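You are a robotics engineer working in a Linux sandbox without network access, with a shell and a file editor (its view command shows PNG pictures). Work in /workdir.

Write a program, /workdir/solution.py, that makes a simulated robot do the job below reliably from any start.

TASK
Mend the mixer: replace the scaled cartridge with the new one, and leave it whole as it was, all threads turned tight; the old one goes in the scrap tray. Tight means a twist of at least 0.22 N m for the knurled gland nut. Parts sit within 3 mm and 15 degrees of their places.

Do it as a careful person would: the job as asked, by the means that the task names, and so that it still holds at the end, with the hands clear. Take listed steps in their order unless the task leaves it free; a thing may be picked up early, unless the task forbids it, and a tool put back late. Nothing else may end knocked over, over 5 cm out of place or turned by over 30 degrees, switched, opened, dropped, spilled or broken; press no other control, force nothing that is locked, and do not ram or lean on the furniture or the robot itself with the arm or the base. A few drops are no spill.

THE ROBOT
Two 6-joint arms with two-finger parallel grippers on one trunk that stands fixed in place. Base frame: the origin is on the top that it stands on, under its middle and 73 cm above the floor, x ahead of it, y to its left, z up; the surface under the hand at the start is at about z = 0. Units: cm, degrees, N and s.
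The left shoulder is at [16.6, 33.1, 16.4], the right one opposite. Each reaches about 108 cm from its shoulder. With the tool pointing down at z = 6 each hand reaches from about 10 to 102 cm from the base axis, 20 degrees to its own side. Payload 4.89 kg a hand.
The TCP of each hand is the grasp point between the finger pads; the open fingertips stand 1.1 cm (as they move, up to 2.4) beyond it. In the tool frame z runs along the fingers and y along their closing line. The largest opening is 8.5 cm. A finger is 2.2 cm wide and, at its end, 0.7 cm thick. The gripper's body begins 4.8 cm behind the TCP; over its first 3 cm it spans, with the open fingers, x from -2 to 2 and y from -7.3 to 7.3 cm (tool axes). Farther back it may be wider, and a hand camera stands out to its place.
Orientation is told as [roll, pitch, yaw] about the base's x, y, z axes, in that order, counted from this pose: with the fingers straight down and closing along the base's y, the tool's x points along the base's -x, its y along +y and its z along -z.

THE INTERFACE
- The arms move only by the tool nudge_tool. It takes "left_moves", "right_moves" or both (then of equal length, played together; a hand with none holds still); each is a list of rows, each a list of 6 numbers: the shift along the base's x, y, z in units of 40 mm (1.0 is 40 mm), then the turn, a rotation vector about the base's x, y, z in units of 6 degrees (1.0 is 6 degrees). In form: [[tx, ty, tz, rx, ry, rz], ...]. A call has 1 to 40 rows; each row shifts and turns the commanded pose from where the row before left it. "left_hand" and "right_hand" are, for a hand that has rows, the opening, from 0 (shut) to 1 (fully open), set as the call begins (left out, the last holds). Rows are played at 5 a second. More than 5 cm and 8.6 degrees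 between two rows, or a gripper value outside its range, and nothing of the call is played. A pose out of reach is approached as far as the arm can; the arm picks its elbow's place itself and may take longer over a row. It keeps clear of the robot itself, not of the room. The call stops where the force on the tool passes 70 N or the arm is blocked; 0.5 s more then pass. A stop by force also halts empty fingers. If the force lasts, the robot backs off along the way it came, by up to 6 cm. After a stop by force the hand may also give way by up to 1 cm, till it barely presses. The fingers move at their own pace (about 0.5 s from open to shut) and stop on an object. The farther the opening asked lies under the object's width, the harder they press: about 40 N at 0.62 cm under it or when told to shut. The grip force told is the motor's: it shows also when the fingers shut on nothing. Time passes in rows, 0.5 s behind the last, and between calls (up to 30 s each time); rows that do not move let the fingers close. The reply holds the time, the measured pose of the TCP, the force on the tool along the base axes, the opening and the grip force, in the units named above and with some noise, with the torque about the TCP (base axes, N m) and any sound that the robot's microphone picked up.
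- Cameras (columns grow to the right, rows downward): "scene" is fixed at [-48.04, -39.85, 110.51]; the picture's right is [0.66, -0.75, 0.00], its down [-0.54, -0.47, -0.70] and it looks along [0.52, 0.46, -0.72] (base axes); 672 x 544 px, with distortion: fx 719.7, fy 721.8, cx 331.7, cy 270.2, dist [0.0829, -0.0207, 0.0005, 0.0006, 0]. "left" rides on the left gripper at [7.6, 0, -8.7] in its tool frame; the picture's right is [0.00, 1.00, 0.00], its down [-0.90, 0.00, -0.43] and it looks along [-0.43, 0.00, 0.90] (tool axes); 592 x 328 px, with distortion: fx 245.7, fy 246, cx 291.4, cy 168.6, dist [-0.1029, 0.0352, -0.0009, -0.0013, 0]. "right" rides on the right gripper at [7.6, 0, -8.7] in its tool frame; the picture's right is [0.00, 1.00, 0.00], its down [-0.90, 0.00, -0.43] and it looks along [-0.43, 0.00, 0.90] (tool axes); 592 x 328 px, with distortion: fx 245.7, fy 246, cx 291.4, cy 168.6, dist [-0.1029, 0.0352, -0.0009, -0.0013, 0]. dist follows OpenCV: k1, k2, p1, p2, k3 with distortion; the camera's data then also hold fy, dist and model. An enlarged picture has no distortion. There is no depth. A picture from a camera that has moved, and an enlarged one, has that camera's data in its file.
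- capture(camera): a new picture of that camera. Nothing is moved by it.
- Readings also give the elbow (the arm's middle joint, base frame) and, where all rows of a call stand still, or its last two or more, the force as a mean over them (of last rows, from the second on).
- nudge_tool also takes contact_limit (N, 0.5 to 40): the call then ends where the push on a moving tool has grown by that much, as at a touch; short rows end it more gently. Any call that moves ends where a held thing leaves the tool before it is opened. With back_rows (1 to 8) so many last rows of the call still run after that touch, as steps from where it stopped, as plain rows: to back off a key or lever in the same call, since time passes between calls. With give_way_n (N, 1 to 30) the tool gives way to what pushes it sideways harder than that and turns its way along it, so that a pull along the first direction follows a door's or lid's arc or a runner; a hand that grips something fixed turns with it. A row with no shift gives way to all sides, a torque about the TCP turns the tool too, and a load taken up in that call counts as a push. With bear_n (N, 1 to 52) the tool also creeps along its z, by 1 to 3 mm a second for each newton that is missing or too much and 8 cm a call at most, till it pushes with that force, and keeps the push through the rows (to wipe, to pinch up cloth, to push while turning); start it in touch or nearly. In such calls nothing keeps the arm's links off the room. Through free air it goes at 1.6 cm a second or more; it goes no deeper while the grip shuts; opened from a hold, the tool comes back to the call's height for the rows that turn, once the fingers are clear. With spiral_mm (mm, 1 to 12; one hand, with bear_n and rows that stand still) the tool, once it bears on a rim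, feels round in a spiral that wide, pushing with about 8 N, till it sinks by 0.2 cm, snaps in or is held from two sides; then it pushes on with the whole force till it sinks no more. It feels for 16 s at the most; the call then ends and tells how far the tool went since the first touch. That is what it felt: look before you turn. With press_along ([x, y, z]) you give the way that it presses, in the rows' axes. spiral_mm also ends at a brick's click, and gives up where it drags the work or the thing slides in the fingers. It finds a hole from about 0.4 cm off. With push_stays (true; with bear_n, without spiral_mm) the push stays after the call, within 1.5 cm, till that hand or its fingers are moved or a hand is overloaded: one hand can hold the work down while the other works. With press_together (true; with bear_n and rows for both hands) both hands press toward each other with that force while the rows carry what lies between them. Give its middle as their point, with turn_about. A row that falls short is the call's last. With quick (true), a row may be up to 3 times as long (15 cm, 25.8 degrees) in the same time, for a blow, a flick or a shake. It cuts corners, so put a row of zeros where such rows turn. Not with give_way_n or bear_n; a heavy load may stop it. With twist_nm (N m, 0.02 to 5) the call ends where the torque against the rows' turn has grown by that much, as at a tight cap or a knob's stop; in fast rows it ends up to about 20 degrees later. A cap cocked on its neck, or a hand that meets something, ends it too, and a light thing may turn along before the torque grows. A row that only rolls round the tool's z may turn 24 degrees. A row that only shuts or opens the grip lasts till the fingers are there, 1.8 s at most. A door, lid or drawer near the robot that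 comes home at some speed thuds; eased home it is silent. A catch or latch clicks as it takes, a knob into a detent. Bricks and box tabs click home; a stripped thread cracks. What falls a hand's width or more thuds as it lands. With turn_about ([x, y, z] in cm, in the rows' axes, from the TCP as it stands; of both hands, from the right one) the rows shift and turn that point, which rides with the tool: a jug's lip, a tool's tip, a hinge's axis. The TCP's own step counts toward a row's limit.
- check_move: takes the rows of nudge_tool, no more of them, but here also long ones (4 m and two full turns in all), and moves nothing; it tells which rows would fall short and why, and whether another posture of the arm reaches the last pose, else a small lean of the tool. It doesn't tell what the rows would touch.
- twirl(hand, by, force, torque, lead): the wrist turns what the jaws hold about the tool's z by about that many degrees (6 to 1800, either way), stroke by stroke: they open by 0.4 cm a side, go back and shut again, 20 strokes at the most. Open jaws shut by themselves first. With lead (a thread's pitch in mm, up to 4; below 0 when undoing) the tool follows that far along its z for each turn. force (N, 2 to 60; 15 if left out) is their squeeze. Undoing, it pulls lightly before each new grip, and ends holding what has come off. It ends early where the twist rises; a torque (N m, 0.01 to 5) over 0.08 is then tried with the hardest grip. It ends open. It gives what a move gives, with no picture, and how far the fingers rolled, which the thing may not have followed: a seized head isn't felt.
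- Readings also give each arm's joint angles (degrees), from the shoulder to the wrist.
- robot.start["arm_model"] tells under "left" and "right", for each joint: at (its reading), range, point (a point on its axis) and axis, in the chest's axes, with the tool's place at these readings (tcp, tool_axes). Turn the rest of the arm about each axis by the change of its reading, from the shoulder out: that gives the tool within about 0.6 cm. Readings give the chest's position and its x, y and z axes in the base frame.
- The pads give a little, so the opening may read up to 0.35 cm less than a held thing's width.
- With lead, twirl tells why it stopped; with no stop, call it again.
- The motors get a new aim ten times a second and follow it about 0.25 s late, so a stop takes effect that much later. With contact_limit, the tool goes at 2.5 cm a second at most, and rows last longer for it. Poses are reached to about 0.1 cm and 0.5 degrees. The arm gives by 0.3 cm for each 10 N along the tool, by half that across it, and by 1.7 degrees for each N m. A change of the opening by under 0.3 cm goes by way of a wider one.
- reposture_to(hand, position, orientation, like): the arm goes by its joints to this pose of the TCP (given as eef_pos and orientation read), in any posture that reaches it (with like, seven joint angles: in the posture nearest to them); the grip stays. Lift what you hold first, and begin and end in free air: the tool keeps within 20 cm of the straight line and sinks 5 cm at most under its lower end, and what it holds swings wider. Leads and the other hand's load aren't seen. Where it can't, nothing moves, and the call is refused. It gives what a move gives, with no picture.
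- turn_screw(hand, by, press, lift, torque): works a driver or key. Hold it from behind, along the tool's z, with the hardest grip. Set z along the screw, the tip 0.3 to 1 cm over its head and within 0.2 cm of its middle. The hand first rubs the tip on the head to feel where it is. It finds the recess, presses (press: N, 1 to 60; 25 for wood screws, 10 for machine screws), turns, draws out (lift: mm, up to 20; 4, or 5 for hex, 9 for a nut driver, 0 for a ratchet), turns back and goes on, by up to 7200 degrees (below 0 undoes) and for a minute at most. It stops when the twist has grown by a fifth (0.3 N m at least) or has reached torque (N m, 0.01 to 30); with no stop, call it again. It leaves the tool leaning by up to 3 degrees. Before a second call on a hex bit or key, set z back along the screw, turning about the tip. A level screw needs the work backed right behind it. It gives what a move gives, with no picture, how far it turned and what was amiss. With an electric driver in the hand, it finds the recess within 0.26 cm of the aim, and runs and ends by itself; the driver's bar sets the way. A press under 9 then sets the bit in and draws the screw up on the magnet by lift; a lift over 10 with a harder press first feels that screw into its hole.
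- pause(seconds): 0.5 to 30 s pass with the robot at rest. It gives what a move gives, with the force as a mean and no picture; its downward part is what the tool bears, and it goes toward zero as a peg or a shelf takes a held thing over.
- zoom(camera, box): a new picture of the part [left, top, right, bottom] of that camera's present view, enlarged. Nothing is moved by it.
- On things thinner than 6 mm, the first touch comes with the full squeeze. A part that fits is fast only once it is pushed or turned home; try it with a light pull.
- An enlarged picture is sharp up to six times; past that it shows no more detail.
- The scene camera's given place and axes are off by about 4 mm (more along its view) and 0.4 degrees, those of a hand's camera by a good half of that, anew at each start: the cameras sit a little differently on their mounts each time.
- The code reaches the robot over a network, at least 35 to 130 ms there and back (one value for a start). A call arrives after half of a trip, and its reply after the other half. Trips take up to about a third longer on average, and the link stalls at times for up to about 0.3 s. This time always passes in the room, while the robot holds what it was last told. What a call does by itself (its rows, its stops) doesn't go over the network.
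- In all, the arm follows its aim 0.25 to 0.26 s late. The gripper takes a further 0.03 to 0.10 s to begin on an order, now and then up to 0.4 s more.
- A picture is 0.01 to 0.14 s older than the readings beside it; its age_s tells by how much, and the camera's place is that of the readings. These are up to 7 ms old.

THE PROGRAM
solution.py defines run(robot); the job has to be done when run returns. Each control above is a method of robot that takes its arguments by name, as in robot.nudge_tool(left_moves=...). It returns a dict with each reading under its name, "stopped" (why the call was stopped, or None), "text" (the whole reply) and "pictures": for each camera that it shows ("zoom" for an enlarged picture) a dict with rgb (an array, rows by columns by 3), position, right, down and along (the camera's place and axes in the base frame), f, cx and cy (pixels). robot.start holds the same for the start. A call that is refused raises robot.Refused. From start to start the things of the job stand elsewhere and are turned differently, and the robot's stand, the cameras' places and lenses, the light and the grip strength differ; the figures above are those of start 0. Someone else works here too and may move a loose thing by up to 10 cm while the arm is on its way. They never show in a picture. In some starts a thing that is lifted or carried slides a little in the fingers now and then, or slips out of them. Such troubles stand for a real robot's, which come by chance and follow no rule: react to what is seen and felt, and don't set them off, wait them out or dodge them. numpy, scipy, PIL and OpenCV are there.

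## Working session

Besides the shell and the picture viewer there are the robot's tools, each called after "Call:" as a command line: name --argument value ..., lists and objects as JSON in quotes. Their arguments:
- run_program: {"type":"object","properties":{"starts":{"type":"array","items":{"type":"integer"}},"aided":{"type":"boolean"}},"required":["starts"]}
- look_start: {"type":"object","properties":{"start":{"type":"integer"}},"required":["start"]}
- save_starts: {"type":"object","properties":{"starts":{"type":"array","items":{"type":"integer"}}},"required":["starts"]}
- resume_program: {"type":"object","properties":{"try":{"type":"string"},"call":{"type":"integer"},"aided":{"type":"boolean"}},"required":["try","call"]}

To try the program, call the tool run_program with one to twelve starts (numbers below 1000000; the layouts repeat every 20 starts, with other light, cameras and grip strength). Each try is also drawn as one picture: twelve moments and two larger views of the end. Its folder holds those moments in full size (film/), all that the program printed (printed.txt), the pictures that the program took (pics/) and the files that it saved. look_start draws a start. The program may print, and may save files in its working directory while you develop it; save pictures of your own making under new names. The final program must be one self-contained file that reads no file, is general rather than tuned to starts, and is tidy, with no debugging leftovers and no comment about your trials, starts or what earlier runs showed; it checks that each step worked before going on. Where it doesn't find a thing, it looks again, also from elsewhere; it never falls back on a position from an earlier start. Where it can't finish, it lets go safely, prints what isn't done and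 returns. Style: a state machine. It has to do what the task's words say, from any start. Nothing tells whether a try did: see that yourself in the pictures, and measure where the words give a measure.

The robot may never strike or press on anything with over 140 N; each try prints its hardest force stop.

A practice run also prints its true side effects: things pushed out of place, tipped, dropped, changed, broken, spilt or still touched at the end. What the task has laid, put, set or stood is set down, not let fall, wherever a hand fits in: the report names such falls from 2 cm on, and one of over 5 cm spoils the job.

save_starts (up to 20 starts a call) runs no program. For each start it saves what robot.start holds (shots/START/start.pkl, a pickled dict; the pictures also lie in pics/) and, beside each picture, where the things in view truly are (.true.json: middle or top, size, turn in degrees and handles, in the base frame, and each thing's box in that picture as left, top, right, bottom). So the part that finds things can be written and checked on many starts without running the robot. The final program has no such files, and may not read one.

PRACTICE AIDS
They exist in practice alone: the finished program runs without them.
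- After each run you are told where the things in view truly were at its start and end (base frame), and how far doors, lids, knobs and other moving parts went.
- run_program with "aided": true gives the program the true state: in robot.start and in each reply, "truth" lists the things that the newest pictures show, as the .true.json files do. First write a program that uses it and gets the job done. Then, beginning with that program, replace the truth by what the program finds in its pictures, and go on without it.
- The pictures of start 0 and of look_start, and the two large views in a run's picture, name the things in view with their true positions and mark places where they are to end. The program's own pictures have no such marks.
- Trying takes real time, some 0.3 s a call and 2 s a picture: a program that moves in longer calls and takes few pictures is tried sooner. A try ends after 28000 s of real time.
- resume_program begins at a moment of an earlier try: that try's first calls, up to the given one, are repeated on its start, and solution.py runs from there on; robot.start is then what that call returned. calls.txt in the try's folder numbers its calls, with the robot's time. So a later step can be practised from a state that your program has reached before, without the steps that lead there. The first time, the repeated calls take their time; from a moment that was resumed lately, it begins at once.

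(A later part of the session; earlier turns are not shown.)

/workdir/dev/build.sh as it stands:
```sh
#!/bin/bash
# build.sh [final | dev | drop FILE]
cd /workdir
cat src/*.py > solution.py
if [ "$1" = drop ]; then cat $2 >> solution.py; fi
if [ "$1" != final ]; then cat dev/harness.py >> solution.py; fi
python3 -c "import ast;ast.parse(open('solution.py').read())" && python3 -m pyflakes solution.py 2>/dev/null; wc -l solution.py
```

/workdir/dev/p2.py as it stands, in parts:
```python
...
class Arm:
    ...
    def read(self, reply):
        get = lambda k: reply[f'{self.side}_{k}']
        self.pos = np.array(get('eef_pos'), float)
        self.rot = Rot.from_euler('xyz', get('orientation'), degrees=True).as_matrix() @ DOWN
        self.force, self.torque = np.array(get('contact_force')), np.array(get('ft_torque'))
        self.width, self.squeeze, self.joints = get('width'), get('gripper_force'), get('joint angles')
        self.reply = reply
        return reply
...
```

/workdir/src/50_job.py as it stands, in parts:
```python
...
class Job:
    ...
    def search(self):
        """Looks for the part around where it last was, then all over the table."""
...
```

Call:
run_program --starts '[100,101,102,103,104,105,106,107,108,109,110,111]'

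```text
start 100: the program ran to its end; ended at 549 s after 381 calls; force stops 0; side effects: none; picture: runs/025_start100/film.png
truly, at the start (base frame, cm): new cartridge middle [9.2, 16.3, 3.2], turned 48.0 degrees; mixer lever middle [22.0, 20.0, 10.0], turned -90.0 degrees; chrome dome middle [24.0, 20.0, 6.9], turned -90.0 degrees; scrap tray top [25.0, -1.6, 0.4], turned 17.0 degrees; mixer leaflet middle [51.1, 28.3, 13.3], turned -95.0 degrees; scrap tray middle [25.0, -1.6, 1.3], turned 17.0 degrees
truly, at the end (base frame, cm): mixer lever middle [22.1, 20.0, 10.0], turned -90.0 degrees; chrome dome middle [24.0, 20.0, 6.9], turned -105.0 degrees; scaled cartridge middle [25.0, -1.6, 3.6], turned -89.0 degrees; scrap tray top [25.0, -1.6, 0.4], turned 17.0 degrees; mixer leaflet middle [51.1, 28.3, 13.3], turned -95.0 degrees; scrap tray middle [25.0, -1.6, 1.3], turned 17.0 degrees
[381] Done: the mixer is whole with its new cartridge, and the scaled one is in the tray.
[381] t 549.4 real 880 extra: reco:new-mix#199 sear:new-mix#202 ap gr li

start 101: the program ran to its end; ended at 512 s after 393 calls; force stops 0; side effects: none; picture: runs/025_start101/film.png
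truly, at the start (base frame, cm): new cartridge middle [30.3, 0.4, 3.2], turned -23.0 degrees; mixer lever middle [22.0, 10.0, 10.0], turned -90.0 degrees; chrome dome middle [24.0, 10.0, 6.9], turned -90.0 degrees; scrap tray top [20.3, -5.6, 0.4], turned -105.0 degrees; mixer leaflet middle [49.1, 6.5, 13.3], turned -100.0 degrees
truly, at the end (base frame, cm): mixer lever middle [22.1, 10.0, 10.0], turned -90.0 degrees; chrome dome middle [24.0, 10.0, 6.9], turned -90.0 degrees; scaled cartridge middle [20.5, -5.5, 3.6], turned -90.0 degrees; scrap tray top [20.3, -5.6, 0.4], turned -105.0 degrees; mixer leaflet middle [49.1, 6.5, 13.3], turned -100.0 degrees; scrap tray middle [20.3, -5.6, 1.3], turned -105.0 degrees
[393] Done: the mixer is whole with its new cartridge, and the scaled one is in the tray.
[393] t 512.2 real 852 extra: sear:dome-mix#338 ap

start 102: the program ran to its end; ended at 539 s after 419 calls; force stops 0; side effects: none; picture: runs/025_start102/film.png
truly, at the start (base frame, cm): new cartridge middle [30.2, 32.4, 3.2], turned 69.0 degrees; mixer lever middle [32.0, 20.0, 10.0], turned -90.0 degrees; chrome dome middle [34.0, 20.0, 6.9], turned -90.0 degrees; scrap tray top [18.8, 4.2, 0.4], turned 100.0 degrees; mixer leaflet middle [54.5, 21.1, 13.3], turned -76.0 degrees; scrap tray middle [18.8, 4.2, 1.3], turned 100.0 degrees
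truly, at the end (base frame, cm): mixer lever middle [32.1, 20.1, 10.0], turned -90.0 degrees; chrome dome middle [34.0, 20.0, 6.9], turned -89.0 degrees; scaled cartridge middle [18.9, 4.6, 3.6], turned -90.0 degrees; scrap tray top [18.8, 4.2, 0.4], turned 100.0 degrees; mixer leaflet middle [54.5, 21.1, 13.3], turned -76.0 degrees; scrap tray middle [18.8, 4.2, 1.3], turned 100.0 degrees
[419] Done: the mixer is whole with its new cartridge, and the scaled one is in the tray.
[419] t 538.7 real 891 extra:

start 103: the program ran to its end; ended at 501 s after 388 calls; force stops 0; side effects: none; picture: runs/025_start103/film.png
truly, at the start (base frame, cm): new cartridge middle [32.2, -2.4, 3.2], turned 123.0 degrees; mixer lever middle [32.0, 15.0, 10.0], turned -90.0 degrees; chrome dome middle [34.0, 15.0, 6.9], turned -90.0 degrees; scrap tray top [24.5, -13.8, 0.4], turned -55.0 degrees; mixer leaflet middle [55.2, 19.3, 13.3], turned -74.0 degrees; scrap tray middle [24.5, -13.8, 1.3], turned -55.0 degrees
truly, at the end (base frame, cm): new cartridge middle [34.0, 15.0, 7.2], turned 92.0 degrees; mixer lever middle [32.0, 14.9, 10.0], turned -90.0 degrees; chrome dome middle [34.0, 15.0, 6.9], turned -90.0 degrees; scaled cartridge middle [24.5, -13.5, 3.6], turned -90.0 degrees; scrap tray top [24.5, -13.8, 0.4], turned -55.0 degrees; mixer leaflet middle [55.2, 19.3, 13.3], turned -74.0 degrees; scrap tray middle [24.5, -13.8, 1.3], turned -55.0 degrees
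[388] Done: the mixer is whole with its new cartridge, and the scaled one is in the tray.
[388] t 500.5 real 819 extra: sear:ring-mix#216 ap

start 104: the program ran to its end; ended at 547 s after 406 calls; force stops 0; side effects: none; picture: runs/025_start104/film.png
truly, at the start (base frame, cm): new cartridge middle [12.4, -7.9, 3.2], turned -108.0 degrees; mixer lever middle [27.0, 10.0, 10.0], turned -90.0 degrees; chrome dome middle [29.0, 10.0, 6.9], turned -90.0 degrees; scrap tray top [28.6, -5.0, 0.4], turned 8.0 degrees; mixer leaflet middle [56.4, 0.1, 13.3], turned -88.0 degrees; scrap tray middle [28.6, -5.0, 1.3], turned 8.0 degrees
truly, at the end (base frame, cm): mixer lever middle [27.1, 9.9, 10.0], turned -90.0 degrees; chrome dome middle [29.0, 10.0, 6.9], turned -89.0 degrees; scaled cartridge middle [28.4, -5.0, 3.6], turned -87.0 degrees; scrap tray top [28.6, -5.0, 0.4], turned 8.0 degrees; scrap tray middle [28.6, -5.0, 1.3], turned 8.0 degrees; mixer leaflet middle [56.4, 0.1, 13.3], turned -88.0 degrees
[406] Done: the mixer is whole with its new cartridge, and the scaled one is in the tray.
[406] t 546.9 real 898 extra:

start 105: the program ran to its end; ended at 556 s after 432 calls; force stops 0; side effects: none; picture: runs/025_start105/film.png
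truly, at the start (base frame, cm): new cartridge middle [22.0, -6.4, 3.2], turned -164.0 degrees; mixer lever middle [32.0, 5.0, 10.0], turned -90.0 degrees; chrome dome middle [34.0, 5.0, 6.9], turned -90.0 degrees; scrap tray top [35.9, -16.3, 0.4], turned 29.0 degrees; scrap tray middle [35.9, -16.3, 1.3], turned 29.0 degrees; mixer leaflet middle [60.2, 4.6, 13.3], turned -86.0 degrees
truly, at the end (base frame, cm): mixer lever middle [32.0, 5.0, 10.0], turned -90.0 degrees; chrome dome middle [34.0, 5.0, 6.9], turned -90.0 degrees; scaled cartridge middle [35.5, -15.5, 3.6], turned -88.0 degrees; scrap tray top [35.9, -16.3, 0.4], turned 29.0 degrees; mixer leaflet middle [60.2, 4.6, 13.3], turned -86.0 degrees; scrap tray middle [35.9, -16.3, 1.3], turned 29.0 degrees
[432] Done: the mixer is whole with its new cartridge, and the scaled one is in the tray.
[432] t 555.5 real 913 extra: sear:nut-mix#243 ap

start 106: the program ran to its end; ended at 567 s after 407 calls; force stops 0; side effects: none; picture: runs/025_start106/film.png
truly, at the start (base frame, cm): new cartridge middle [14.9, 3.9, 3.2], turned -138.0 degrees; mixer lever middle [22.0, 20.0, 10.0], turned -90.0 degrees; chrome dome middle [24.0, 20.0, 6.9], turned -90.0 degrees; scrap tray top [27.2, -2.4, 0.4], turned 5.0 degrees; mixer leaflet middle [45.9, 20.9, 13.3], turned -88.0 degrees; scrap tray middle [27.2, -2.4, 1.3], turned 5.0 degrees
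truly, at the end (base frame, cm): mixer lever middle [22.0, 20.0, 10.0], turned -90.0 degrees; chrome dome middle [24.0, 20.0, 6.9], turned -89.0 degrees; scaled cartridge middle [27.5, -2.6, 3.6], turned -89.0 degrees; scrap tray top [27.2, -2.4, 0.4], turned 5.0 degrees; mixer leaflet middle [45.9, 20.9, 13.3], turned -88.0 degrees; scrap tray middle [27.2, -2.4, 1.3], turned 5.0 degrees
[407] Done: the mixer is whole with its new cartridge, and the scaled one is in the tray.
[407] t 566.6 real 897 extra: sear:ring-mix#218 ap

start 107: the program ran to its end; ended at 559 s after 401 calls; force stops 0; side effects: none; picture: runs/025_start107/film.png
truly, at the start (base frame, cm): new cartridge middle [28.5, 32.4, 3.2], turned -173.0 degrees; mixer lever middle [32.0, 20.0, 10.0], turned -90.0 degrees; chrome dome middle [34.0, 20.0, 6.9], turned -90.0 degrees; scrap tray top [31.5, -2.2, 0.4], turned -70.0 degrees; mixer leaflet middle [57.2, 14.3, 13.3], turned -85.0 degrees; scrap tray middle [31.5, -2.2, 1.3], turned -70.0 degrees
truly, at the end (base frame, cm): new cartridge middle [34.0, 20.0, 7.2], turned 91.0 degrees; mixer lever middle [32.1, 20.1, 10.0], turned -90.0 degrees; chrome dome middle [34.0, 20.0, 6.9], turned -89.0 degrees; scaled cartridge middle [31.4, -2.1, 3.6], turned -91.0 degrees; scrap tray top [31.5, -2.2, 0.4], turned -70.0 degrees; mixer leaflet middle [57.2, 14.3, 13.3], turned -85.0 degrees; scrap tray middle [31.5, -2.2, 1.3], turned -70.0 degrees
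[401] Done: the mixer is whole with its new cartridge, and the scaled one is in the tray.
[401] t 559.1 real 879 extra: reco:nut-tab#126 sear:nut-tab#129 ap gr un li

start 108: the program ran to its end; ended at 568 s after 427 calls; force stops 0; side effects: none; picture: runs/025_start108/film.png
truly, at the start (base frame, cm): new cartridge middle [29.1, 8.8, 3.2], turned 67.0 degrees; mixer lever middle [27.0, 20.0, 10.0], turned -90.0 degrees; chrome dome middle [29.0, 20.0, 6.9], turned -90.0 degrees; mixer leaflet middle [49.6, 15.9, 13.3], turned -90.0 degrees; scrap tray middle [29.1, -13.8, 1.3], turned -68.0 degrees
truly, at the end (base frame, cm): new cartridge middle [29.0, 20.0, 7.2], turned 88.0 degrees; mixer lever middle [27.0, 20.0, 10.0], turned -90.0 degrees; chrome dome middle [29.0, 20.0, 6.9], turned -89.0 degrees; scaled cartridge middle [29.0, -13.6, 3.6], turned -88.0 degrees; scrap tray top [29.1, -13.8, 0.4], turned -68.0 degrees; mixer leaflet middle [49.6, 15.9, 13.3], turned -90.0 degrees; scrap tray middle [29.1, -13.8, 1.3], turned -68.0 degrees
[427] Done: the mixer is whole with its new cartridge, and the scaled one is in the tray.
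[427] t 568.1 real 893 extra:

start 109: the program ran to its end; ended at 554 s after 452 calls; force stops 0; side effects: none; picture: runs/025_start109/film.png
truly, at the start (base frame, cm): new cartridge middle [24.0, -29.6, 3.2], turned -174.0 degrees; mixer lever middle [27.0, 5.0, 10.0], turned -90.0 degrees; chrome dome middle [29.0, 5.0, 6.9], turned -90.0 degrees; scrap tray top [34.5, -26.9, 0.4], turned -87.0 degrees; mixer leaflet middle [53.3, 9.3, 13.3], turned -100.0 degrees; scrap tray middle [34.5, -26.9, 1.3], turned -87.0 degrees
truly, at the end (base frame, cm): mixer lever middle [27.1, 5.0, 10.0], turned -90.0 degrees; chrome dome middle [29.0, 5.0, 6.9], turned -90.0 degrees; scaled cartridge middle [34.5, -26.9, 3.6], turned -90.0 degrees; scrap tray top [34.5, -26.9, 0.4], turned -87.0 degrees; mixer leaflet middle [53.3, 9.3, 13.3], turned -100.0 degrees; scrap tray middle [34.5, -26.9, 1.3], turned -87.0 degrees
[452] Done: the mixer is whole with its new cartridge, and the scaled one is in the tray.
[452] t 553.5 real 929 extra: sear:new-mix#209 ap gr

start 110: the program ran to its end; ended at 539 s after 375 calls; force stops 0; side effects: none; picture: runs/025_start110/film.png
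truly, at the start (base frame, cm): new cartridge middle [9.9, 2.1, 3.2], turned 169.0 degrees; mixer lever middle [22.0, 15.0, 10.0], turned -90.0 degrees; chrome dome middle [24.0, 15.0, 6.9], turned -90.0 degrees; mixer leaflet middle [40.5, 18.8, 13.3], turned -86.0 degrees; scrap tray middle [18.9, -10.8, 1.3], turned -122.0 degrees
truly, at the end (base frame, cm): mixer lever middle [22.1, 15.0, 10.0], turned -90.0 degrees; chrome dome middle [24.0, 15.0, 6.9], turned -90.0 degrees; scaled cartridge middle [18.9, -10.6, 3.6], turned -88.0 degrees; scrap tray top [18.9, -10.8, 0.4], turned -122.0 degrees; mixer leaflet middle [40.5, 18.8, 13.3], turned -86.0 degrees; scrap tray middle [18.9, -10.8, 1.3], turned -122.0 degrees
[375] Done: the mixer is whole with its new cartridge, and the scaled one is in the tray.
[375] t 539.2 real 881 extra:

start 111: the program ran to its end; ended at 606 s after 493 calls; force stops 0; side effects: none; picture: runs/025_start111/film.png
truly, at the start (base frame, cm): mixer lever middle [32.0, 5.0, 10.0], turned -90.0 degrees; chrome dome middle [34.0, 5.0, 6.9], turned -90.0 degrees; scrap tray top [33.5, -22.1, 0.4], turned -170.0 degrees; mixer leaflet middle [54.7, 9.6, 13.3], turned -94.0 degrees; scrap tray middle [33.5, -22.1, 1.3], turned -170.0 degrees
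truly, at the end (base frame, cm): mixer lever middle [32.0, 5.0, 10.0], turned -90.0 degrees; chrome dome middle [34.0, 5.0, 6.9], turned -90.0 degrees; scaled cartridge middle [33.5, -22.0, 3.6], turned -88.0 degrees; scrap tray top [33.5, -22.1, 0.4], turned -170.0 degrees; mixer leaflet middle [54.7, 9.6, 13.3], turned -94.0 degrees; scrap tray middle [33.5, -22.1, 1.3], turned -170.0 degrees
[493] Done: the mixer is whole with its new cartridge, and the scaled one is in the tray.
[493] t 606.0 real 1011 extra: sc ti
```

```bash
cd /workdir/runs; for d in 025_start1*; do echo $d $(grep -h 'twist 0\|twist -' $d/log.txt | awk '{printf "%s ",$3}') '|' $(grep -o 'heard:[^|]*' $d/log.txt | tr '\n' ';' | cut -c1-260); done; sed -n '/## SCREW nut-mix 1/,/## RELEASE/p' 025_start111/log.txt | grep -v pause | cut -c1-210 | tail -62
```

```text
025_start100 0.26 0.29 0.25 0.14 | heard: pop;heard: thud;heard: snap ;
025_start101 0.14 0.04 0.01 0.01 -0.14 0.20 0.35 0.47 | heard: pop;heard: snap ;
025_start102 -0.01 0.17 0.01 0.07 0.10 0.14 0.26 0.30 0.29 0.27 0.18 0.18 0.16 0.03 | heard: pop;heard: snap ;
025_start103 0.03 0.07 0.09 0.10 0.13 0.08 0.40 | heard: pop;heard: snap ;
025_start104 0.04 0.08 0.05 0.10 0.16 0.22 0.30 0.22 0.24 0.15 0.13 | heard: pop;heard: snap ;
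025_start105 -0.08 0.02 0.07 0.01 0.06 -0.00 0.06 0.09 0.32 0.28 0.27 0.28 0.17 -0.03 | heard: pop;heard: snap ;
025_start106 0.09 0.03 0.17 0.16 0.33 0.30 0.31 0.22 0.22 0.10 | heard: pop;heard: snap ;
025_start107 0.06 0.10 0.04 0.27 0.33 0.42 | heard: pop;heard: snap ;
025_start108 0.15 0.26 0.18 0.21 0.19 0.04 0.11 0.03 0.05 0.22 0.27 0.34 0.18 0.19 0.07 | heard: pop;heard: snap;
025_start109 0.11 0.03 0.16 0.06 0.07 0.08 0.12 0.17 0.00 0.05 -0.02 -0.07 0.37 | heard: pop;heard: snap ;
025_start110 0.20 0.12 0.21 0.20 0.36 | heard: pop;heard: snap ;
025_start111 -0.01 -0.02 0.05 0.09 0.10 0.09 0.09 0.06 -0.02 -0.02 0.03 0.19 0.23 0.20 0.17 0.24 0.06 -0.05 -0.04 0.17 0.24 0.27 0.21 0.18 0.08 | heard: pop;heard: snap ;
281 nudge {moves: 2} t=379.9 p=[34.03, 5.02, 8.72] o=[-0.1, 0.1, 44.7] F=[-0.2, 0.4, 1.0] T=0.03 w=6.13 gf=0.2 
282 nudge {moves: 1} t=380.6 p=[34.02, 5.01, 8.67] o=[-0.1, 0.1, 44.9] F=[0.5, 0.2, -0.3] T=0.02 w=6.13 gf=0.0 
283 nudge {moves: 1, hand: 0.0} t=382.1 p=[34.02, 5.01, 8.69] o=[-0.1, 0.1, 44.9] F=[-0.4, 0.4, -0.1] T=0.03 w=4.05 gf=26.0 
## TIGHTEN nut-mix 1 t 382.1
284 nudge {moves: 1} t=382.9 p=[34.02, 5.02, 8.69] o=[-0.1, 0.2, 42.8] F=[-1.6, -4.5, 3.3] T=0.04 w=4.05 gf=25.3 
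##    twist -0.01
290 nudge {moves: 1} t=388.9 p=[34.03, 5.02, 8.67] o=[-0.1, 0.2, 40.4] F=[-2.4, -4.0, 1.9] T=0.09 w=4.05 gf=25.6 
##    twist -0.02
296 nudge {moves: 1} t=394.9 p=[34.01, 5.02, 8.66] o=[-0.1, 0.0, 38.0] F=[-0.1, -2.1, 1.2] T=0.08 w=4.05 gf=25.9 
##    twist 0.05
302 nudge {moves: 1} t=400.9 p=[34.0, 5.01, 8.65] o=[-0.1, 0.1, 35.6] F=[-0.2, 0.5, 0.0] T=0.28 w=4.05 gf=25.6 
##    twist 0.09
308 nudge {moves: 1} t=407.0 p=[34.0, 5.01, 8.64] o=[-0.1, 0.0, 33.2] F=[2.2, -1.2, 0.7] T=0.36 w=4.05 gf=25.4 
##    twist 0.10
314 nudge {moves: 1} t=413.0 p=[34.01, 5.01, 8.63] o=[0.0, 0.0, 30.5] F=[1.2, 0.1, 0.2] T=0.35 w=4.05 gf=25.8 
##    twist 0.09
320 nudge {moves: 1} t=419.0 p=[34.0, 5.01, 8.61] o=[0.0, 0.0, 28.0] F=[-0.5, 0.0, 0.3] T=0.31 w=4.05 gf=25.8 
##    twist 0.09
326 nudge {moves: 1} t=425.1 p=[34.02, 5.0, 8.6] o=[0.0, 0.0, 25.6] F=[-0.3, -0.9, 0.2] T=0.25 w=4.05 gf=25.6 
##    twist 0.06
332 nudge {moves: 1} t=431.1 p=[34.05, 5.03, 8.58] o=[-0.1, 0.0, 23.1] F=[3.3, -1.1, 0.2] T=0.15 w=4.05 gf=24.7 
##    twist -0.02
338 nudge {moves: 1} t=437.1 p=[34.03, 5.02, 8.58] o=[-0.3, 0.0, 20.4] F=[1.1, -4.6, -0.6] T=0.08 w=4.03 gf=24.5 
##    twist -0.02
344 nudge {moves: 1} t=443.1 p=[34.06, 5.02, 8.56] o=[-0.1, 0.0, 17.9] F=[-0.5, -2.9, 1.3] T=0.24 w=4.03 gf=24.1 
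##    twist 0.03
350 nudge {moves: 1} t=449.1 p=[34.09, 5.05, 8.54] o=[-0.2, 0.0, 15.7] F=[0.6, -4.0, -0.1] T=0.34 w=4.06 gf=24.2 
##    twist 0.19
356 nudge {moves: 1} t=455.2 p=[34.13, 5.04, 8.57] o=[0.0, -0.3, 13.6] F=[1.8, -1.0, 0.1] T=0.45 w=4.06 gf=24.6 
##    twist 0.23
362 nudge {moves: 1} t=461.2 p=[34.1, 5.02, 8.59] o=[0.2, 0.0, 10.8] F=[1.7, -0.1, 0.2] T=0.4 w=4.07 gf=25.1 
##    twist 0.20
368 nudge {moves: 1} t=467.2 p=[34.06, 5.03, 8.62] o=[0.0, -0.2, 8.5] F=[0.8, -1.8, -0.2] T=0.39 w=4.07 gf=25.4 
##    twist 0.17
374 nudge {moves: 1} t=473.2 p=[34.05, 5.03, 8.61] o=[-0.1, -0.2, 5.9] F=[0.1, -1.7, -0.5] T=0.34 w=4.07 gf=25.7 
##    twist 0.24
## SCREW nut-mix 2 t 478.5
380 nudge {moves: 7, twist_nm: 0.11} t=479.3 p=[34.05, 5.02, 8.61] o=[0.0, -0.2, 4.7] F=[-0.3, 0.2, -0.7] T=-0.25 w=4.07 gf=25.5 stopped in row 1 (right hand): the torque grew by the amount asked; the commanded
381 nudge {moves: 1, hand: 0.71} t=480.2 p=[34.05, 5.03, 8.61] o=[0.0, -0.2, 5.2] F=[0.0, -0.6, 0.7] T=0.0 w=6.05 gf=0.1 
382 nudge {moves: 3} t=481.4 p=[34.05, 5.04, 8.6] o=[0.1, -0.2, 46.0] F=[0.0, -0.7, 0.2] T=0.02 w=6.05 gf=0.0 
383 nudge {moves: 1} t=482.1 p=[34.04, 5.04, 8.6] o=[0.1, -0.2, 45.8] F=[0.6, 0.7, -0.6] T=0.0 w=6.05 gf=0.1 
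384 nudge {moves: 1, hand: 0.0} t=483.6 p=[34.01, 5.04, 8.62] o=[-0.1, -0.2, 45.7] F=[0.2, 0.2, 0.2] T=-0.14 w=4.06 gf=25.8 
## TIGHTEN nut-mix 2 t 483.6
385 nudge {moves: 1} t=484.4 p=[34.01, 5.04, 8.62] o=[0.0, -0.2, 43.6] F=[-0.7, -1.4, -0.3] T=0.23 w=4.06 gf=25.4 
##    twist 0.06
391 nudge {moves: 1} t=490.4 p=[34.0, 5.02, 8.6] o=[0.0, -0.2, 40.9] F=[0.6, -0.4, -0.1] T=0.17 w=4.06 gf=25.2 
##    twist -0.05
397 nudge {moves: 1} t=496.4 p=[34.0, 5.01, 8.6] o=[0.0, -0.2, 38.6] F=[0.0, -0.7, 0.6] T=0.12 w=4.04 gf=24.7 
##    twist -0.04
403 nudge {moves: 1} t=502.4 p=[34.0, 5.01, 8.58] o=[0.0, -0.2, 36.6] F=[1.1, -0.4, 0.1] T=0.5 w=4.04 gf=24.7 
##    twist 0.17
409 nudge {moves: 1} t=509.2 p=[33.98, 5.0, 8.57] o=[0.0, -0.2, 33.9] F=[0.2, 0.3, -2.0] T=0.26 w=4.04 gf=24.8 
##    twist 0.24
415 nudge {moves: 1} t=515.3 p=[34.0, 5.01, 8.61] o=[0.0, -0.2, 31.3] F=[-0.3, -1.6, -1.0] T=0.51 w=4.04 gf=25.6 
##    twist 0.27
421 nudge {moves: 1} t=521.3 p=[33.99, 5.01, 8.64] o=[0.0, -0.2, 28.8] F=[0.5, -0.7, -1.1] T=0.43 w=4.1 gf=25.7 
##    twist 0.21
427 nudge {moves: 1} t=527.4 p=[33.97, 5.0, 8.69] o=[-0.1, -0.2, 26.4] F=[2.3, -2.2, 0.1] T=0.36 w=4.1 gf=25.9 
##    twist 0.18
433 nudge {moves: 1} t=534.1 p=[33.98, 5.0, 8.7] o=[0.0, -0.2, 23.7] F=[0.3, -0.8, -0.9] T=0.21 w=4.1 gf=25.8 
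##    twist 0.08
## RELEASE nut-mix 1 t 539.4
```

View /workdir/runs/025_start111/film.png

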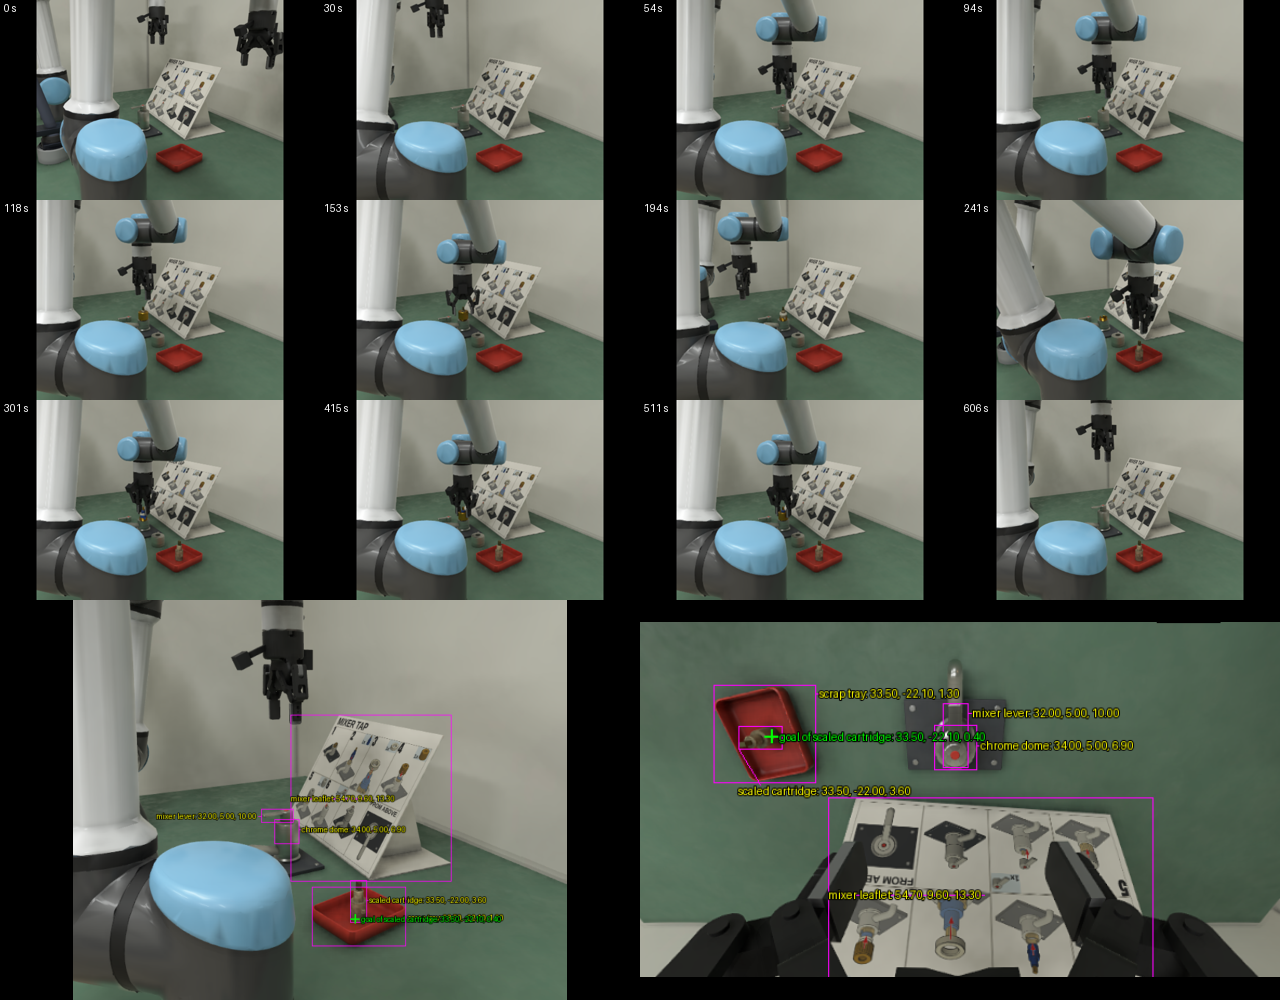

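```bash
cd /workdir/runs; cat > ../dev/tw.py <<'EOF'
import sys,re,glob
for f in sorted(glob.glob('/workdir/runs/'+sys.argv[1]+'/log.txt')):
    s=open(f).read()
    if '## TIGHTEN' not in s: continue
    s=s[s.index('## TIGHTEN'):]; s=s[:s.index('## RELEASE')] if '## RELEASE' in s else s
    gf=[float(x) for x in re.findall(r'gf=([\d.]+)',s)]
    steps=[]
    for blk in s.split('##    twist')[:-1]:
        L=[l for l in blk.split('\n') if ' T=' in l][-6:]
        steps.append([float(re.search(r' T=(\S+)',l).group(1)) for l in L])
    if len(sys.argv)>2:
        print(f.split('/')[-2],'gf',max(gf))
        for st in steps: print('   ',' '.join('%5.2f'%x for x in st))
    else: print(f.split('/')[-2],'gf',max(gf),'n',len(steps),'maxmean %.2f'%max(sum(x)/6 for x in steps),'firsts',' '.join('%.2f'%x[0] for x in steps))
EOF
python3 ../dev/tw.py '02[2-5]*'; python3 ../dev/tw.py 025_start111 v;  python3 ../dev/tw.py 025_start102 v
```

```text
022_start13 gf 30.8 n 16 maxmean 0.33 firsts 0.25 0.23 0.23 0.30 0.42 0.45 0.39 0.43 0.34 0.18 0.13 0.13 0.05 0.57 0.51 0.39
022_start2 gf 41.2 n 6 maxmean 0.34 firsts 0.65 0.74 0.70 0.58 0.49 0.38
022_start4 gf 40.4 n 14 maxmean 0.47 firsts 0.11 0.14 0.36 0.36 0.56 0.47 0.34 0.40 0.33 0.10 0.18 0.56 0.65 0.74
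022_start9 gf 27.3 n 10 maxmean 0.28 firsts 0.27 0.22 0.14 0.14 0.38 0.50 0.51 0.37 0.21 0.31
023_start48 gf 38.8 n 1 maxmean 0.37 firsts 0.46
023_start54 gf 40.4 n 3 maxmean 0.39 firsts 0.44 0.76 0.79
023_start57 gf 44.3 n 14 maxmean 0.36 firsts 0.11 0.18 0.39 0.31 0.36 0.55 0.53 0.44 0.42 0.42 0.62 0.71 0.68 0.73
024_start42 gf 38.2 n 14 maxmean 0.33 firsts 0.12 0.21 0.06 0.21 0.28 0.24 0.40 0.59 0.70 0.67 0.55 0.43 0.51 0.45
024_start43 gf 30.4 n 16 maxmean 0.27 firsts 0.18 0.20 0.27 0.23 0.46 0.51 0.31 0.38 0.30 0.26 0.20 0.23 0.28 0.53 0.45 0.46
024_start45 gf 38.5 n 15 maxmean 0.28 firsts 0.51 0.44 0.40 0.37 0.30 0.26 0.18 0.29 0.36 0.50 0.40 0.42 0.30 0.36 0.26
024_start47 gf 36.6 n 9 maxmean 0.38 firsts 0.15 0.22 0.06 0.36 0.17 0.43 0.35 0.58 0.55
024_start48 gf 39.2 n 16 maxmean 0.31 firsts 0.32 0.32 0.49 0.44 0.53 0.56 0.59 0.49 0.50 0.36 0.16 0.28 0.23 0.64 0.76 0.67
024_start52 gf 31.4 n 13 maxmean 0.34 firsts 0.45 0.38 0.36 0.29 0.17 0.07 0.07 0.42 0.56 0.57 0.50 0.43 0.34
024_start54 gf 40.4 n 7 maxmean 0.35 firsts 0.56 0.58 0.62 0.77 0.66 0.51 0.51
024_start55 gf 30.3 n 12 maxmean 0.28 firsts -0.04 0.06 0.22 0.33 0.19 0.41 0.38 0.37 0.51 0.46 0.35 0.29
024_start57 gf 43.6 n 7 maxmean 0.39 firsts 0.34 0.20 0.40 0.49 0.38 0.21 0.61
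024_start59 gf 34.2 n 7 maxmean 0.27 firsts 0.21 0.57 0.47 0.22 0.35 0.35 0.26
025_start100 gf 43.3 n 4 maxmean 0.29 firsts 0.44 0.58 0.50 0.47
025_start101 gf 42.0 n 8 maxmean 0.47 firsts 0.51 0.46 0.39 0.30 0.14 0.39 0.67 0.80
025_start102 gf 31.5 n 14 maxmean 0.30 firsts 0.18 0.10 0.27 0.25 0.34 0.40 0.51 0.52 0.51 0.43 0.34 0.35 0.29 0.22
025_start103 gf 33.0 n 7 maxmean 0.40 firsts 0.20 0.13 0.27 0.05 0.44 0.35 0.62
025_start104 gf 28.1 n 11 maxmean 0.30 firsts 0.16 0.17 0.10 0.30 0.40 0.48 0.59 0.50 0.40 0.36 0.23
025_start105 gf 37.2 n 14 maxmean 0.32 firsts -0.14 0.12 0.29 0.05 0.28 0.30 0.41 0.55 0.54 0.42 0.58 0.55 0.49 0.31
025_start106 gf 34.9 n 10 maxmean 0.33 firsts 0.13 0.22 0.40 0.55 0.56 0.53 0.50 0.36 0.41 0.34
025_start107 gf 41.3 n 6 maxmean 0.42 firsts 0.32 0.22 0.20 0.45 0.65 0.67
025_start108 gf 31.3 n 15 maxmean 0.34 firsts 0.38 0.47 0.40 0.32 0.38 0.27 0.18 0.18 0.19 0.56 0.51 0.49 0.40 0.33 0.35
025_start109 gf 38.4 n 13 maxmean 0.37 firsts 0.22 0.30 0.09 0.45 0.60 0.54 0.30 0.46 0.17 0.41 0.35 0.00 0.71
025_start110 gf 44.5 n 5 maxmean 0.36 firsts 0.30 0.39 0.18 0.34 0.72
025_start111 gf 26.4 n 25 maxmean 0.27 firsts 0.04 0.09 0.08 0.28 0.36 0.35 0.31 0.25 0.15 0.08 0.24 0.34 0.45 0.40 0.39 0.34 0.23 0.17 0.12 0.50 0.26 0.51 0.43 0.36 0.21
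025_start111 gf 26.4
     0.04  0.05 -0.01 -0.12  0.06 -0.08
     0.09 -0.10 -0.11 -0.11  0.01  0.10
     0.08  0.17  0.13  0.02 -0.05 -0.04
     0.28  0.19 -0.09  0.21  0.03 -0.09
     0.36  0.07  0.18 -0.01  0.14 -0.13
     0.35 -0.03  0.20 -0.05  0.05  0.04
     0.31  0.14  0.12  0.08 -0.04 -0.07
     0.25  0.03  0.11  0.06  0.00 -0.12
     0.15  0.14 -0.01 -0.11 -0.19 -0.08
     0.08  0.01  0.05 -0.12 -0.17  0.03
     0.24  0.04 -0.03  0.05  0.06 -0.15
     0.34  0.22  0.21  0.13  0.22  0.02
     0.45  0.22  0.19  0.25  0.21  0.05
     0.40  0.24  0.19  0.11  0.12  0.16
     0.39  0.17  0.25  0.12  0.02  0.09
     0.34  0.19  0.31  0.21  0.22  0.15
     0.23  0.07  0.08  0.03 -0.18  0.10
     0.17 -0.12 -0.05 -0.12 -0.19  0.01
     0.12 -0.19 -0.18 -0.25  0.00  0.26
     0.50  0.20 -0.03  0.31  0.02  0.03
     0.26  0.37  0.29  0.11  0.18  0.22
     0.51  0.44  0.10  0.28  0.02  0.26
     0.43  0.26  0.08  0.23  0.00  0.24
     0.36  0.29  0.29 -0.01  0.22 -0.05
     0.21 -0.06  0.05  0.18  0.13 -0.05
025_start102 gf 31.5
     0.18 -0.01  0.04 -0.11 -0.14 -0.03
     0.10  0.21  0.23  0.20  0.19  0.12
     0.27  0.02  0.12 -0.06 -0.17 -0.11
     0.25  0.13  0.12  0.09  0.02 -0.17
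     0.34  0.12  0.05 -0.03 -0.06  0.17
     0.40  0.05  0.04 -0.01  0.10  0.24
     0.51  0.32  0.23  0.21  0.24  0.05
     0.52  0.40  0.27  0.24  0.12  0.27
     0.51  0.40  0.21  0.14  0.26  0.22
     0.43  0.37  0.25  0.20  0.19  0.21
     0.34  0.16  0.25  0.18  0.10  0.02
     0.35  0.20  0.18  0.11  0.17  0.09
     0.29  0.27  0.24  0.17  0.02 -0.04
     0.22  0.13  0.02 -0.04 -0.06 -0.12
```

```bash
cd /workdir; sed -n '/## RELEASE nut-mix/,+8p' runs/025_start111/log.txt | cut -c1-170; grep -n '' runs/025_start111/calls.txt | sed -n '436,444p' | cut -c1-150
cat > solution.py <<'EOF'
import numpy as np
def run(robot):
    def nut():
        r=robot.capture(camera='right')
        return [(t['centre'],t['yaw']) for t in r['truth'] if 'nut' in t['name']]
    Z=[0]*6
    print('start',nut())
    robot.nudge_tool(right_moves=[Z],right_hand=.71)
    print('open',nut())
    r=robot.nudge_tool(right_moves=[Z],right_hand=0)
    print('shut',nut(),r['right_gripper_force'])
    for i in range(26):
        r=robot.nudge_tool(right_moves=[[0,0,0,0,0,2/6]])
        T=[r['right_ft_torque'][2]]
        T.append(robot.pause(seconds=.5)['right_ft_torque'][2])
        print(r['right_orientation'][2],T,nut())
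EOF
```

```text
## RELEASE nut-mix 1 t 539.4
439 nudge {moves: 1, hand: 0.71} t=540.3 p=[33.97, 5.0, 8.68] o=[0.0, -0.2, 22.9] F=[0.6, -0.2, 0.1] T=-0.03 w=6.03 gf=0.0 
440 nudge {moves: 4} t=541.7 p=[34.03, 5.0, 14.73] o=[0.0, -0.3, 22.9] F=[0.0, -0.5, -1.0] T=-0.01 w=6.03 gf=0.0 
## CHECK nut-mix 1 t 541.7
441 zoom check_nut-mix
##    find_on_mixer nut 0.77 foot [33.99  5.    5.45] tilt 0 yaw -0 (0.1s)
## APPROACH dome-mix 1 t 541.7
443 nudge {moves: 1} t=542.8 p=[34.05, 5.01, 16.02] o=[0.0, -0.2, 22.9] F=[0.3, 0.4, -0.1] T=-0.04 w=6.03 gf=0.1 
444 nudge {moves: 4, hand: 1.0} t=544.2 p=[33.09, -8.93, 15.89] o=[0.3, -0.1, 0.7] F=[0.7, 0.4, -0.1] T=-0.04 w=8.54 gf=0.0 
436:436 537.3 s pause
437:437 538.3 s pause
438:438 539.4 s pause
439:439 540.3 s nudge_tool
440:440 541.7 s nudge_tool
441:441 541.8 s zoom
442:442 542.0 s check_move
443:443 542.8 s nudge_tool
444:444 544.2 s nudge_tool
```

Call:
resume_program --try "025_start111" --call 438 --aided true

```text
start 111: the program ran to its end; ended at 590 s after 83 calls; force stops 0; side effects: mixer nut is still touched; picture: runs/026_start111/film.png
truly, at the start (base frame, cm): mixer lever middle [32.0, 5.0, 10.0], turned -90.0 degrees; chrome dome middle [34.0, 5.0, 6.9], turned -90.0 degrees; scrap tray top [33.5, -22.1, 0.4], turned -170.0 degrees; mixer leaflet middle [54.7, 9.6, 13.3], turned -94.0 degrees; scrap tray middle [33.5, -22.1, 1.3], turned -170.0 degrees
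truly, at the end (base frame, cm): new cartridge middle [34.0, 5.0, 7.2], turned 90.0 degrees; mixer lever middle [31.1, 19.0, 1.1], turned -90.0 degrees; knurled gland nut middle [34.0, 5.0, 6.9], turned -62.0 degrees; chrome dome middle [33.0, -8.9, 1.9], turned -90.0 degrees; scaled cartridge middle [33.5, -22.0, 3.6], turned -88.0 degrees; scrap tray top [33.5, -22.1, 0.4], turned -170.0 degrees; mixer leaflet middle [54.7, 9.6, 13.3], turned -94.0 degrees; scrap tray middle [33.5, -22.1, 1.3], turned -170.0 degrees
start [([34.0, 5.0, 6.9], -110.0)]
open [([34.0, 5.0, 6.9], -110.0)]
shut [([34.0, 5.0, 6.9], -110.0)] 25.6
158.9 [-0.16, -0.1] [([34.0, 5.0, 6.9], -110.0)]
160.6 [-0.35, -0.18] [([34.0, 5.0, 6.9], -110.0)]
162.2 [-0.46, -0.31] [([34.0, 5.0, 6.9], -109.0)]
164.7 [-0.4, -0.25] [([34.0, 5.0, 6.9], -107.0)]
166.6 [-0.33, -0.3] [([34.0, 5.0, 6.9], -105.0)]
168.7 [-0.19, -0.09] [([34.0, 5.0, 6.9], -103.0)]
171.0 [-0.16, -0.16] [([34.0, 5.0, 6.9], -101.0)]
173.0 [-0.08, 0.1] [([34.0, 5.0, 6.9], -99.0)]
175.0 [-0.11, -0.02] [([34.0, 5.0, 6.9], -97.0)]
177.0 [-0.06, -0.09] [([34.0, 5.0, 6.9], -95.0)]
179.2 [-0.07, -0.03] [([34.0, 5.0, 6.9], -92.0)]
-178.8 [-0.02, -0.01] [([34.0, 5.0, 6.9], -90.0)]
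-176.7 [-0.04, 0.04] [([34.0, 5.0, 6.9], -88.0)]
-174.9 [-0.04, 0.04] [([34.0, 5.0, 6.9], -86.0)]
-172.9 [0.0, 0.02] [([34.0, 5.0, 6.9], -84.0)]
-170.9 [0.01, -0.04] [([34.0, 5.0, 6.9], -82.0)]
-168.8 [-0.07, -0.04] [([34.0, 5.0, 6.9], -80.0)]
-167.0 [-0.07, -0.03] [([34.0, 5.0, 6.9], -78.0)]
-165.0 [0.0, -0.04] [([34.0, 5.0, 6.9], -76.0)]
-163.0 [-0.03, -0.01] [([34.0, 5.0, 6.9], -74.0)]
-160.7 [0.01, -0.03] [([34.0, 5.0, 6.9], -72.0)]
-158.8 [0.0, -0.02] [([34.0, 5.0, 6.9], -70.0)]
-157.0 [-0.05, 0.0] [([34.0, 5.0, 6.9], -68.0)]
-154.7 [-0.05, -0.04] [([34.0, 5.0, 6.9], -66.0)]
-152.9 [-0.03, 0.05] [([34.0, 5.0, 6.9], -64.0)]
-150.9 [-0.02, 0.03] [([34.0, 5.0, 6.9], -62.0)]
```

```bash
cd /workdir; dev/build.sh dev; cd runs; sed -n '/## APPROACH new-mix 1/,/## LIFT/p' 025_start109/log.txt | cut -c1-170 | uniq | awk '!/check right/ || c++<3' | head -60; echo; sed -n '/## APPROACH new-mix 1/,/## PRESS/p' 025_start100/log.txt | cut -c1-230 | head -24; echo;  sed -n '/## LIFT nut-tab 1/,/## GRIP/p' 025_start107/log.txt | cut -c1-230 | head -24
```

```text
1476 solution.py
## APPROACH new-mix 1 t 235.2
   check right hand would fall short: row 4 (row 4: the arm would meet the robot's body; short by 4.7 cm and 0.0 degrees; no clear posture reaches the last pose from her
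   check right hand would fall short: row 4 (row 4: the arm would meet the robot's body; short by 4.2 cm and 0.0 degrees; no clear posture reaches the last pose from her
   check right hand would fall short: row 4 (row 4: the arm would meet the robot's body; short by 4.1 cm and 0.0 degrees; no clear posture reaches the last pose from her
201 nudge {moves: 2} t=237.8 p=[34.47, -27.02, 16.22] o=[0.1, 0.0, -0.2] F=[-0.4, 0.8, -0.6] T=-0.03 w=3.62 gf=0.0 
202 nudge {moves: 5, hand: 1.0} t=239.6 p=[24.1, -29.64, 16.01] o=[-0.1, -0.3, -29.9] F=[0.1, 0.1, 1.5] T=0.01 w=8.47 gf=0.2 
203 nudge {moves: 2} t=240.5 p=[24.12, -29.58, 12.81] o=[-0.2, -0.1, -30.3] F=[-0.4, -0.2, 0.3] T=0.01 w=8.47 gf=0.0 
204 zoom approach_new-mix
##    refit new 0.58 foot [ 24.02 -29.58   0.  ] tilt 0 yaw 147 (0.4s)
##    find_resting new 0.72 foot [ 24.   -29.56   0.  ] tilt 0 yaw 96 (4.8s)
205 nudge {moves: 4, hand: 0.42} t=247.6 p=[23.93, -29.71, 9.72] o=[-0.2, -0.1, -30.3] F=[0.3, 0.6, 0.1] T=0.05 w=3.63 gf=0.0 
206 zoom approach_new-mix
##    refit new 0.70 foot [ 24.03 -29.62   0.  ] tilt 0 yaw 96 (0.3s)
## GRIP new-mix 1 t 247.6
207 nudge {moves: 1, hand: 0.42} t=248.8 p=[24.0, -29.64, 9.84] o=[-0.2, -0.1, -30.3] F=[0.1, 0.3, 0.2] T=-0.02 w=3.63 gf=0.1 
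208 nudge {moves: 13, contact_limit: 6} t=251.4 p=[24.05, -29.7, 7.56] o=[-0.2, -0.1, -30.3] F=[0.5, -0.2, -0.4] T=0.04 w=3.63 gf=0.0 right hand out of reach, approached 
209 nudge {moves: 6} t=253.2 p=[23.94, -29.62, 13.72] o=[-0.2, -0.1, -30.3] F=[0.2, 0.2, -0.2] T=0.02 w=3.63 gf=0.0 
## SEARCH new-mix 1 t 253.2
211 nudge {moves: 1} t=254.0 p=[23.91, -29.54, 16.18] o=[-0.2, -0.2, -30.3] F=[-0.3, -0.7, 0.1] T=0.01 w=3.63 gf=0.1 
212 nudge {moves: 3, hand: 1.0} t=255.2 p=[23.82, -29.68, 24.03] o=[-0.2, -0.2, -30.2] F=[-0.5, -0.4, -0.4] T=-0.01 w=8.52 gf=0.0 
213 capture search_new-mix
214 zoom search_new-mix
##    find_resting new 0.72 foot [ 23.95 -29.53   0.  ] tilt 0 yaw 97 (4.6s)
## APPROACH new-mix 2 t 255.2
226 nudge {moves: 9, hand: 1.0} t=263.4 p=[23.95, -29.52, 16.03] o=[0.1, -0.2, 29.9] F=[-1.4, -0.1, 0.5] T=0.0 w=8.52 gf=0.0 
227 nudge {moves: 2} t=264.3 p=[23.99, -29.45, 13.0] o=[0.1, -0.1, 29.9] F=[-0.3, 0.7, 0.0] T=0.04 w=8.52 gf=0.0 
228 zoom approach_new-mix
##    refit new 0.70 foot [ 24.01 -29.57   0.  ] tilt 0 yaw 97 (0.3s)
229 nudge {moves: 4, hand: 0.42} t=266.1 p=[23.97, -29.62, 9.85] o=[0.1, -0.2, 29.9] F=[-0.4, 0.1, -1.4] T=-0.01 w=3.64 gf=0.1 
230 zoom approach_new-mix
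##    refit new 0.69 foot [ 24.01 -29.57   0.  ] tilt 0 yaw 96 (0.4s)
## GRIP new-mix 2 t 266.1
231 nudge {moves: 1, hand: 0.42} t=267.4 p=[23.9, -29.53, 9.87] o=[0.1, -0.2, 29.9] F=[0.0, 1.0, 0.0] T=0.01 w=3.64 gf=0.1 
232 nudge {moves: 14, contact_limit: 6} t=270.8 p=[24.07, -29.54, 5.87] o=[0.1, -0.2, 29.9] F=[-0.5, -0.1, 0.6] T=-0.02 w=3.64 gf=0.1 
233 nudge {moves: 1, hand: 0.0} t=271.8 p=[24.07, -29.54, 5.88] o=[0.0, -0.2, 29.9] F=[-0.2, -0.1, 0.6] T=0.05 w=1.6 gf=37.2 
## LIFT new-mix 1 t 271.8

## APPROACH new-mix 1 t 252.6
189 nudge {moves: 2} t=254.2 p=[24.92, -1.53, 15.87] o=[0.1, -0.2, 0.9] F=[0.2, 0.1, -0.7] T=-0.02 w=3.64 gf=0.0 
190 nudge {moves: 6, hand: 1.0} t=256.0 p=[9.13, 16.16, 15.88] o=[-0.2, -0.1, -0.2] F=[0.0, 0.9, 0.2] T=0.0 w=8.53 gf=0.0 
191 nudge {moves: 2} t=256.9 p=[9.12, 16.12, 12.75] o=[0.0, 0.1, -0.2] F=[-0.4, 0.0, 0.8] T=0.0 w=8.53 gf=0.1 
192 zoom approach_new-mix
##    refit new 0.76 foot [ 9.22 16.27  0.  ] tilt 0 yaw 139 (0.4s)
193 nudge {moves: 4, hand: 0.42} t=258.9 p=[9.2, 16.33, 9.75] o=[0.0, 0.1, -0.2] F=[0.4, 0.3, -0.1] T=0.03 w=3.56 gf=0.1 
194 zoom approach_new-mix
##    refit new 0.75 foot [ 9.24 16.26  0.  ] tilt 0 yaw 139 (0.3s)
## GRIP new-mix 1 t 258.9
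195 nudge {moves: 1, hand: 0.42} t=260.1 p=[9.28, 16.28, 9.73] o=[0.0, 0.1, -0.2] F=[-0.2, 0.4, -0.8] T=0.03 w=3.56 gf=0.0 
196 nudge {moves: 13, contact_limit: 6} t=263.2 p=[9.26, 16.2, 5.8] o=[0.0, 0.1, -0.2] F=[0.2, 0.7, 0.7] T=-0.04 w=3.56 gf=0.1 
197 nudge {moves: 1, hand: 0.0} t=264.2 p=[9.26, 16.2, 5.82] o=[0.1, 0.1, -0.2] F=[1.0, 0.4, 0.4] T=0.03 w=1.6 gf=42.6 
## LIFT new-mix 1 t 264.2
198 nudge {moves: 5} t=265.8 p=[9.25, 16.16, 7.29] o=[0.0, 0.1, -0.1] F=[-0.4, -0.1, 0.1] T=-0.01 w=1.6 gf=42.6 
199 nudge {moves: 6} t=267.6 p=[9.3, 16.3, 15.8] o=[0.0, 0.1, -0.2] F=[1.2, -0.6, 0.3] T=-0.03 w=1.5 gf=0.0 heard: thud
## RECOVER new-mix 1 t 267.6
200 nudge {moves: 1, hand: 0.42} t=268.6 p=[9.25, 16.3, 15.81] o=[0.0, 0.1, -0.2] F=[-0.2, -0.5, 0.4] T=0.0 w=3.59 gf=0.0 
201 nudge {moves: 1} t=269.3 p=[9.25, 16.3, 15.81] o=[0.0, 0.1, -0.2] F=[0.1, 0.5, -0.2] T=-0.01 w=3.59 gf=0.0 
202 pause {seconds: 2} t=271.9 p=[9.25, 16.3, 15.81] o=[0.0, 0.1, -0.2] F=[0.4, -0.1, -0.1] T=-0.03 w=3.59 gf=0.0 
## SEARCH new-mix 1 t 271.9
204 nudge {moves: 3, hand: 1.0} t=273.2 p=[9.29, 16.53, 24.12] o=[0.0, 0.1, -0.2] F=[-0.1, 0.5, -0.5] T=0.01 w=8.51 gf=0.0 
205 capture search_new-mix
206 zoom search_new-mix

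## LIFT nut-tab 1 t 170.3
125 nudge {moves: 5} t=171.9 p=[34.02, 20.01, 10.82] o=[0.0, 0.2, -145.6] F=[0.5, -0.7, -0.5] T=-0.01 w=4.07 gf=40.9 
126 nudge {moves: 4} t=174.2 p=[33.93, 20.0, 16.06] o=[0.1, 0.1, -145.6] F=[0.4, 0.1, -0.4] T=0.01 w=0.01 gf=33.8 stopped in row 4 (right hand): the held thing left the tool; the commanded pose is now the measured one
## RECOVER nut-tab 1 t 174.2
127 nudge {moves: 1, hand: 0.71} t=175.4 p=[33.93, 20.0, 16.06] o=[0.1, 0.1, -145.6] F=[0.7, 0.1, -0.1] T=0.02 w=6.1 gf=0.1 
128 nudge {moves: 1} t=176.2 p=[33.93, 20.0, 16.06] o=[0.1, 0.1, -145.6] F=[0.2, 0.8, -0.5] T=0.0 w=6.1 gf=0.1 
129 pause {seconds: 2} t=178.8 p=[33.93, 20.0, 16.06] o=[0.1, 0.1, -145.6] F=[0.5, -0.4, 0.4] T=0.0 w=6.1 gf=0.1 
## SEARCH nut-tab 1 t 178.8
131 nudge {moves: 2, hand: 1.0} t=179.9 p=[33.86, 20.15, 24.1] o=[0.1, 0.2, -145.7] F=[-0.1, 0.5, 0.0] T=-0.01 w=8.54 gf=0.1 
132 capture search_nut-tab
133 zoom search_nut-tab
##    find_on_mixer nut 0.82 foot [33.99 19.98  5.69] tilt 0 yaw 0 (0.1s)
## APPROACH nut-tab 2 t 179.9
135 nudge {moves: 31, hand: 1.0} t=187.3 p=[33.85, 19.99, 15.9] o=[0.0, 0.2, -0.2] F=[-0.6, -0.7, 0.5] T=0.0 w=8.54 gf=0.0 
136 nudge {moves: 1} t=188.1 p=[33.85, 19.99, 15.73] o=[0.0, 0.2, 0.0] F=[0.3, 0.3, 0.0] T=-0.02 w=8.54 gf=0.0 
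137 zoom approach_nut-tab
##    find_on_mixer nut 0.80 foot [33.98 19.99  5.91] tilt 0 yaw 0 (0.1s)
138 nudge {moves: 5, hand: 0.71} t=190.0 p=[33.88, 20.04, 11.98] o=[0.0, 0.2, 0.0] F=[0.3, -0.5, -0.3] T=0.02 w=6.04 gf=0.0 
139 zoom approach_nut-tab
##    find_on_mixer nut 0.80 foot [33.98 19.99  5.93] tilt 0 yaw 0 (0.1s)
## GRIP nut-tab 2 t 190.0
```

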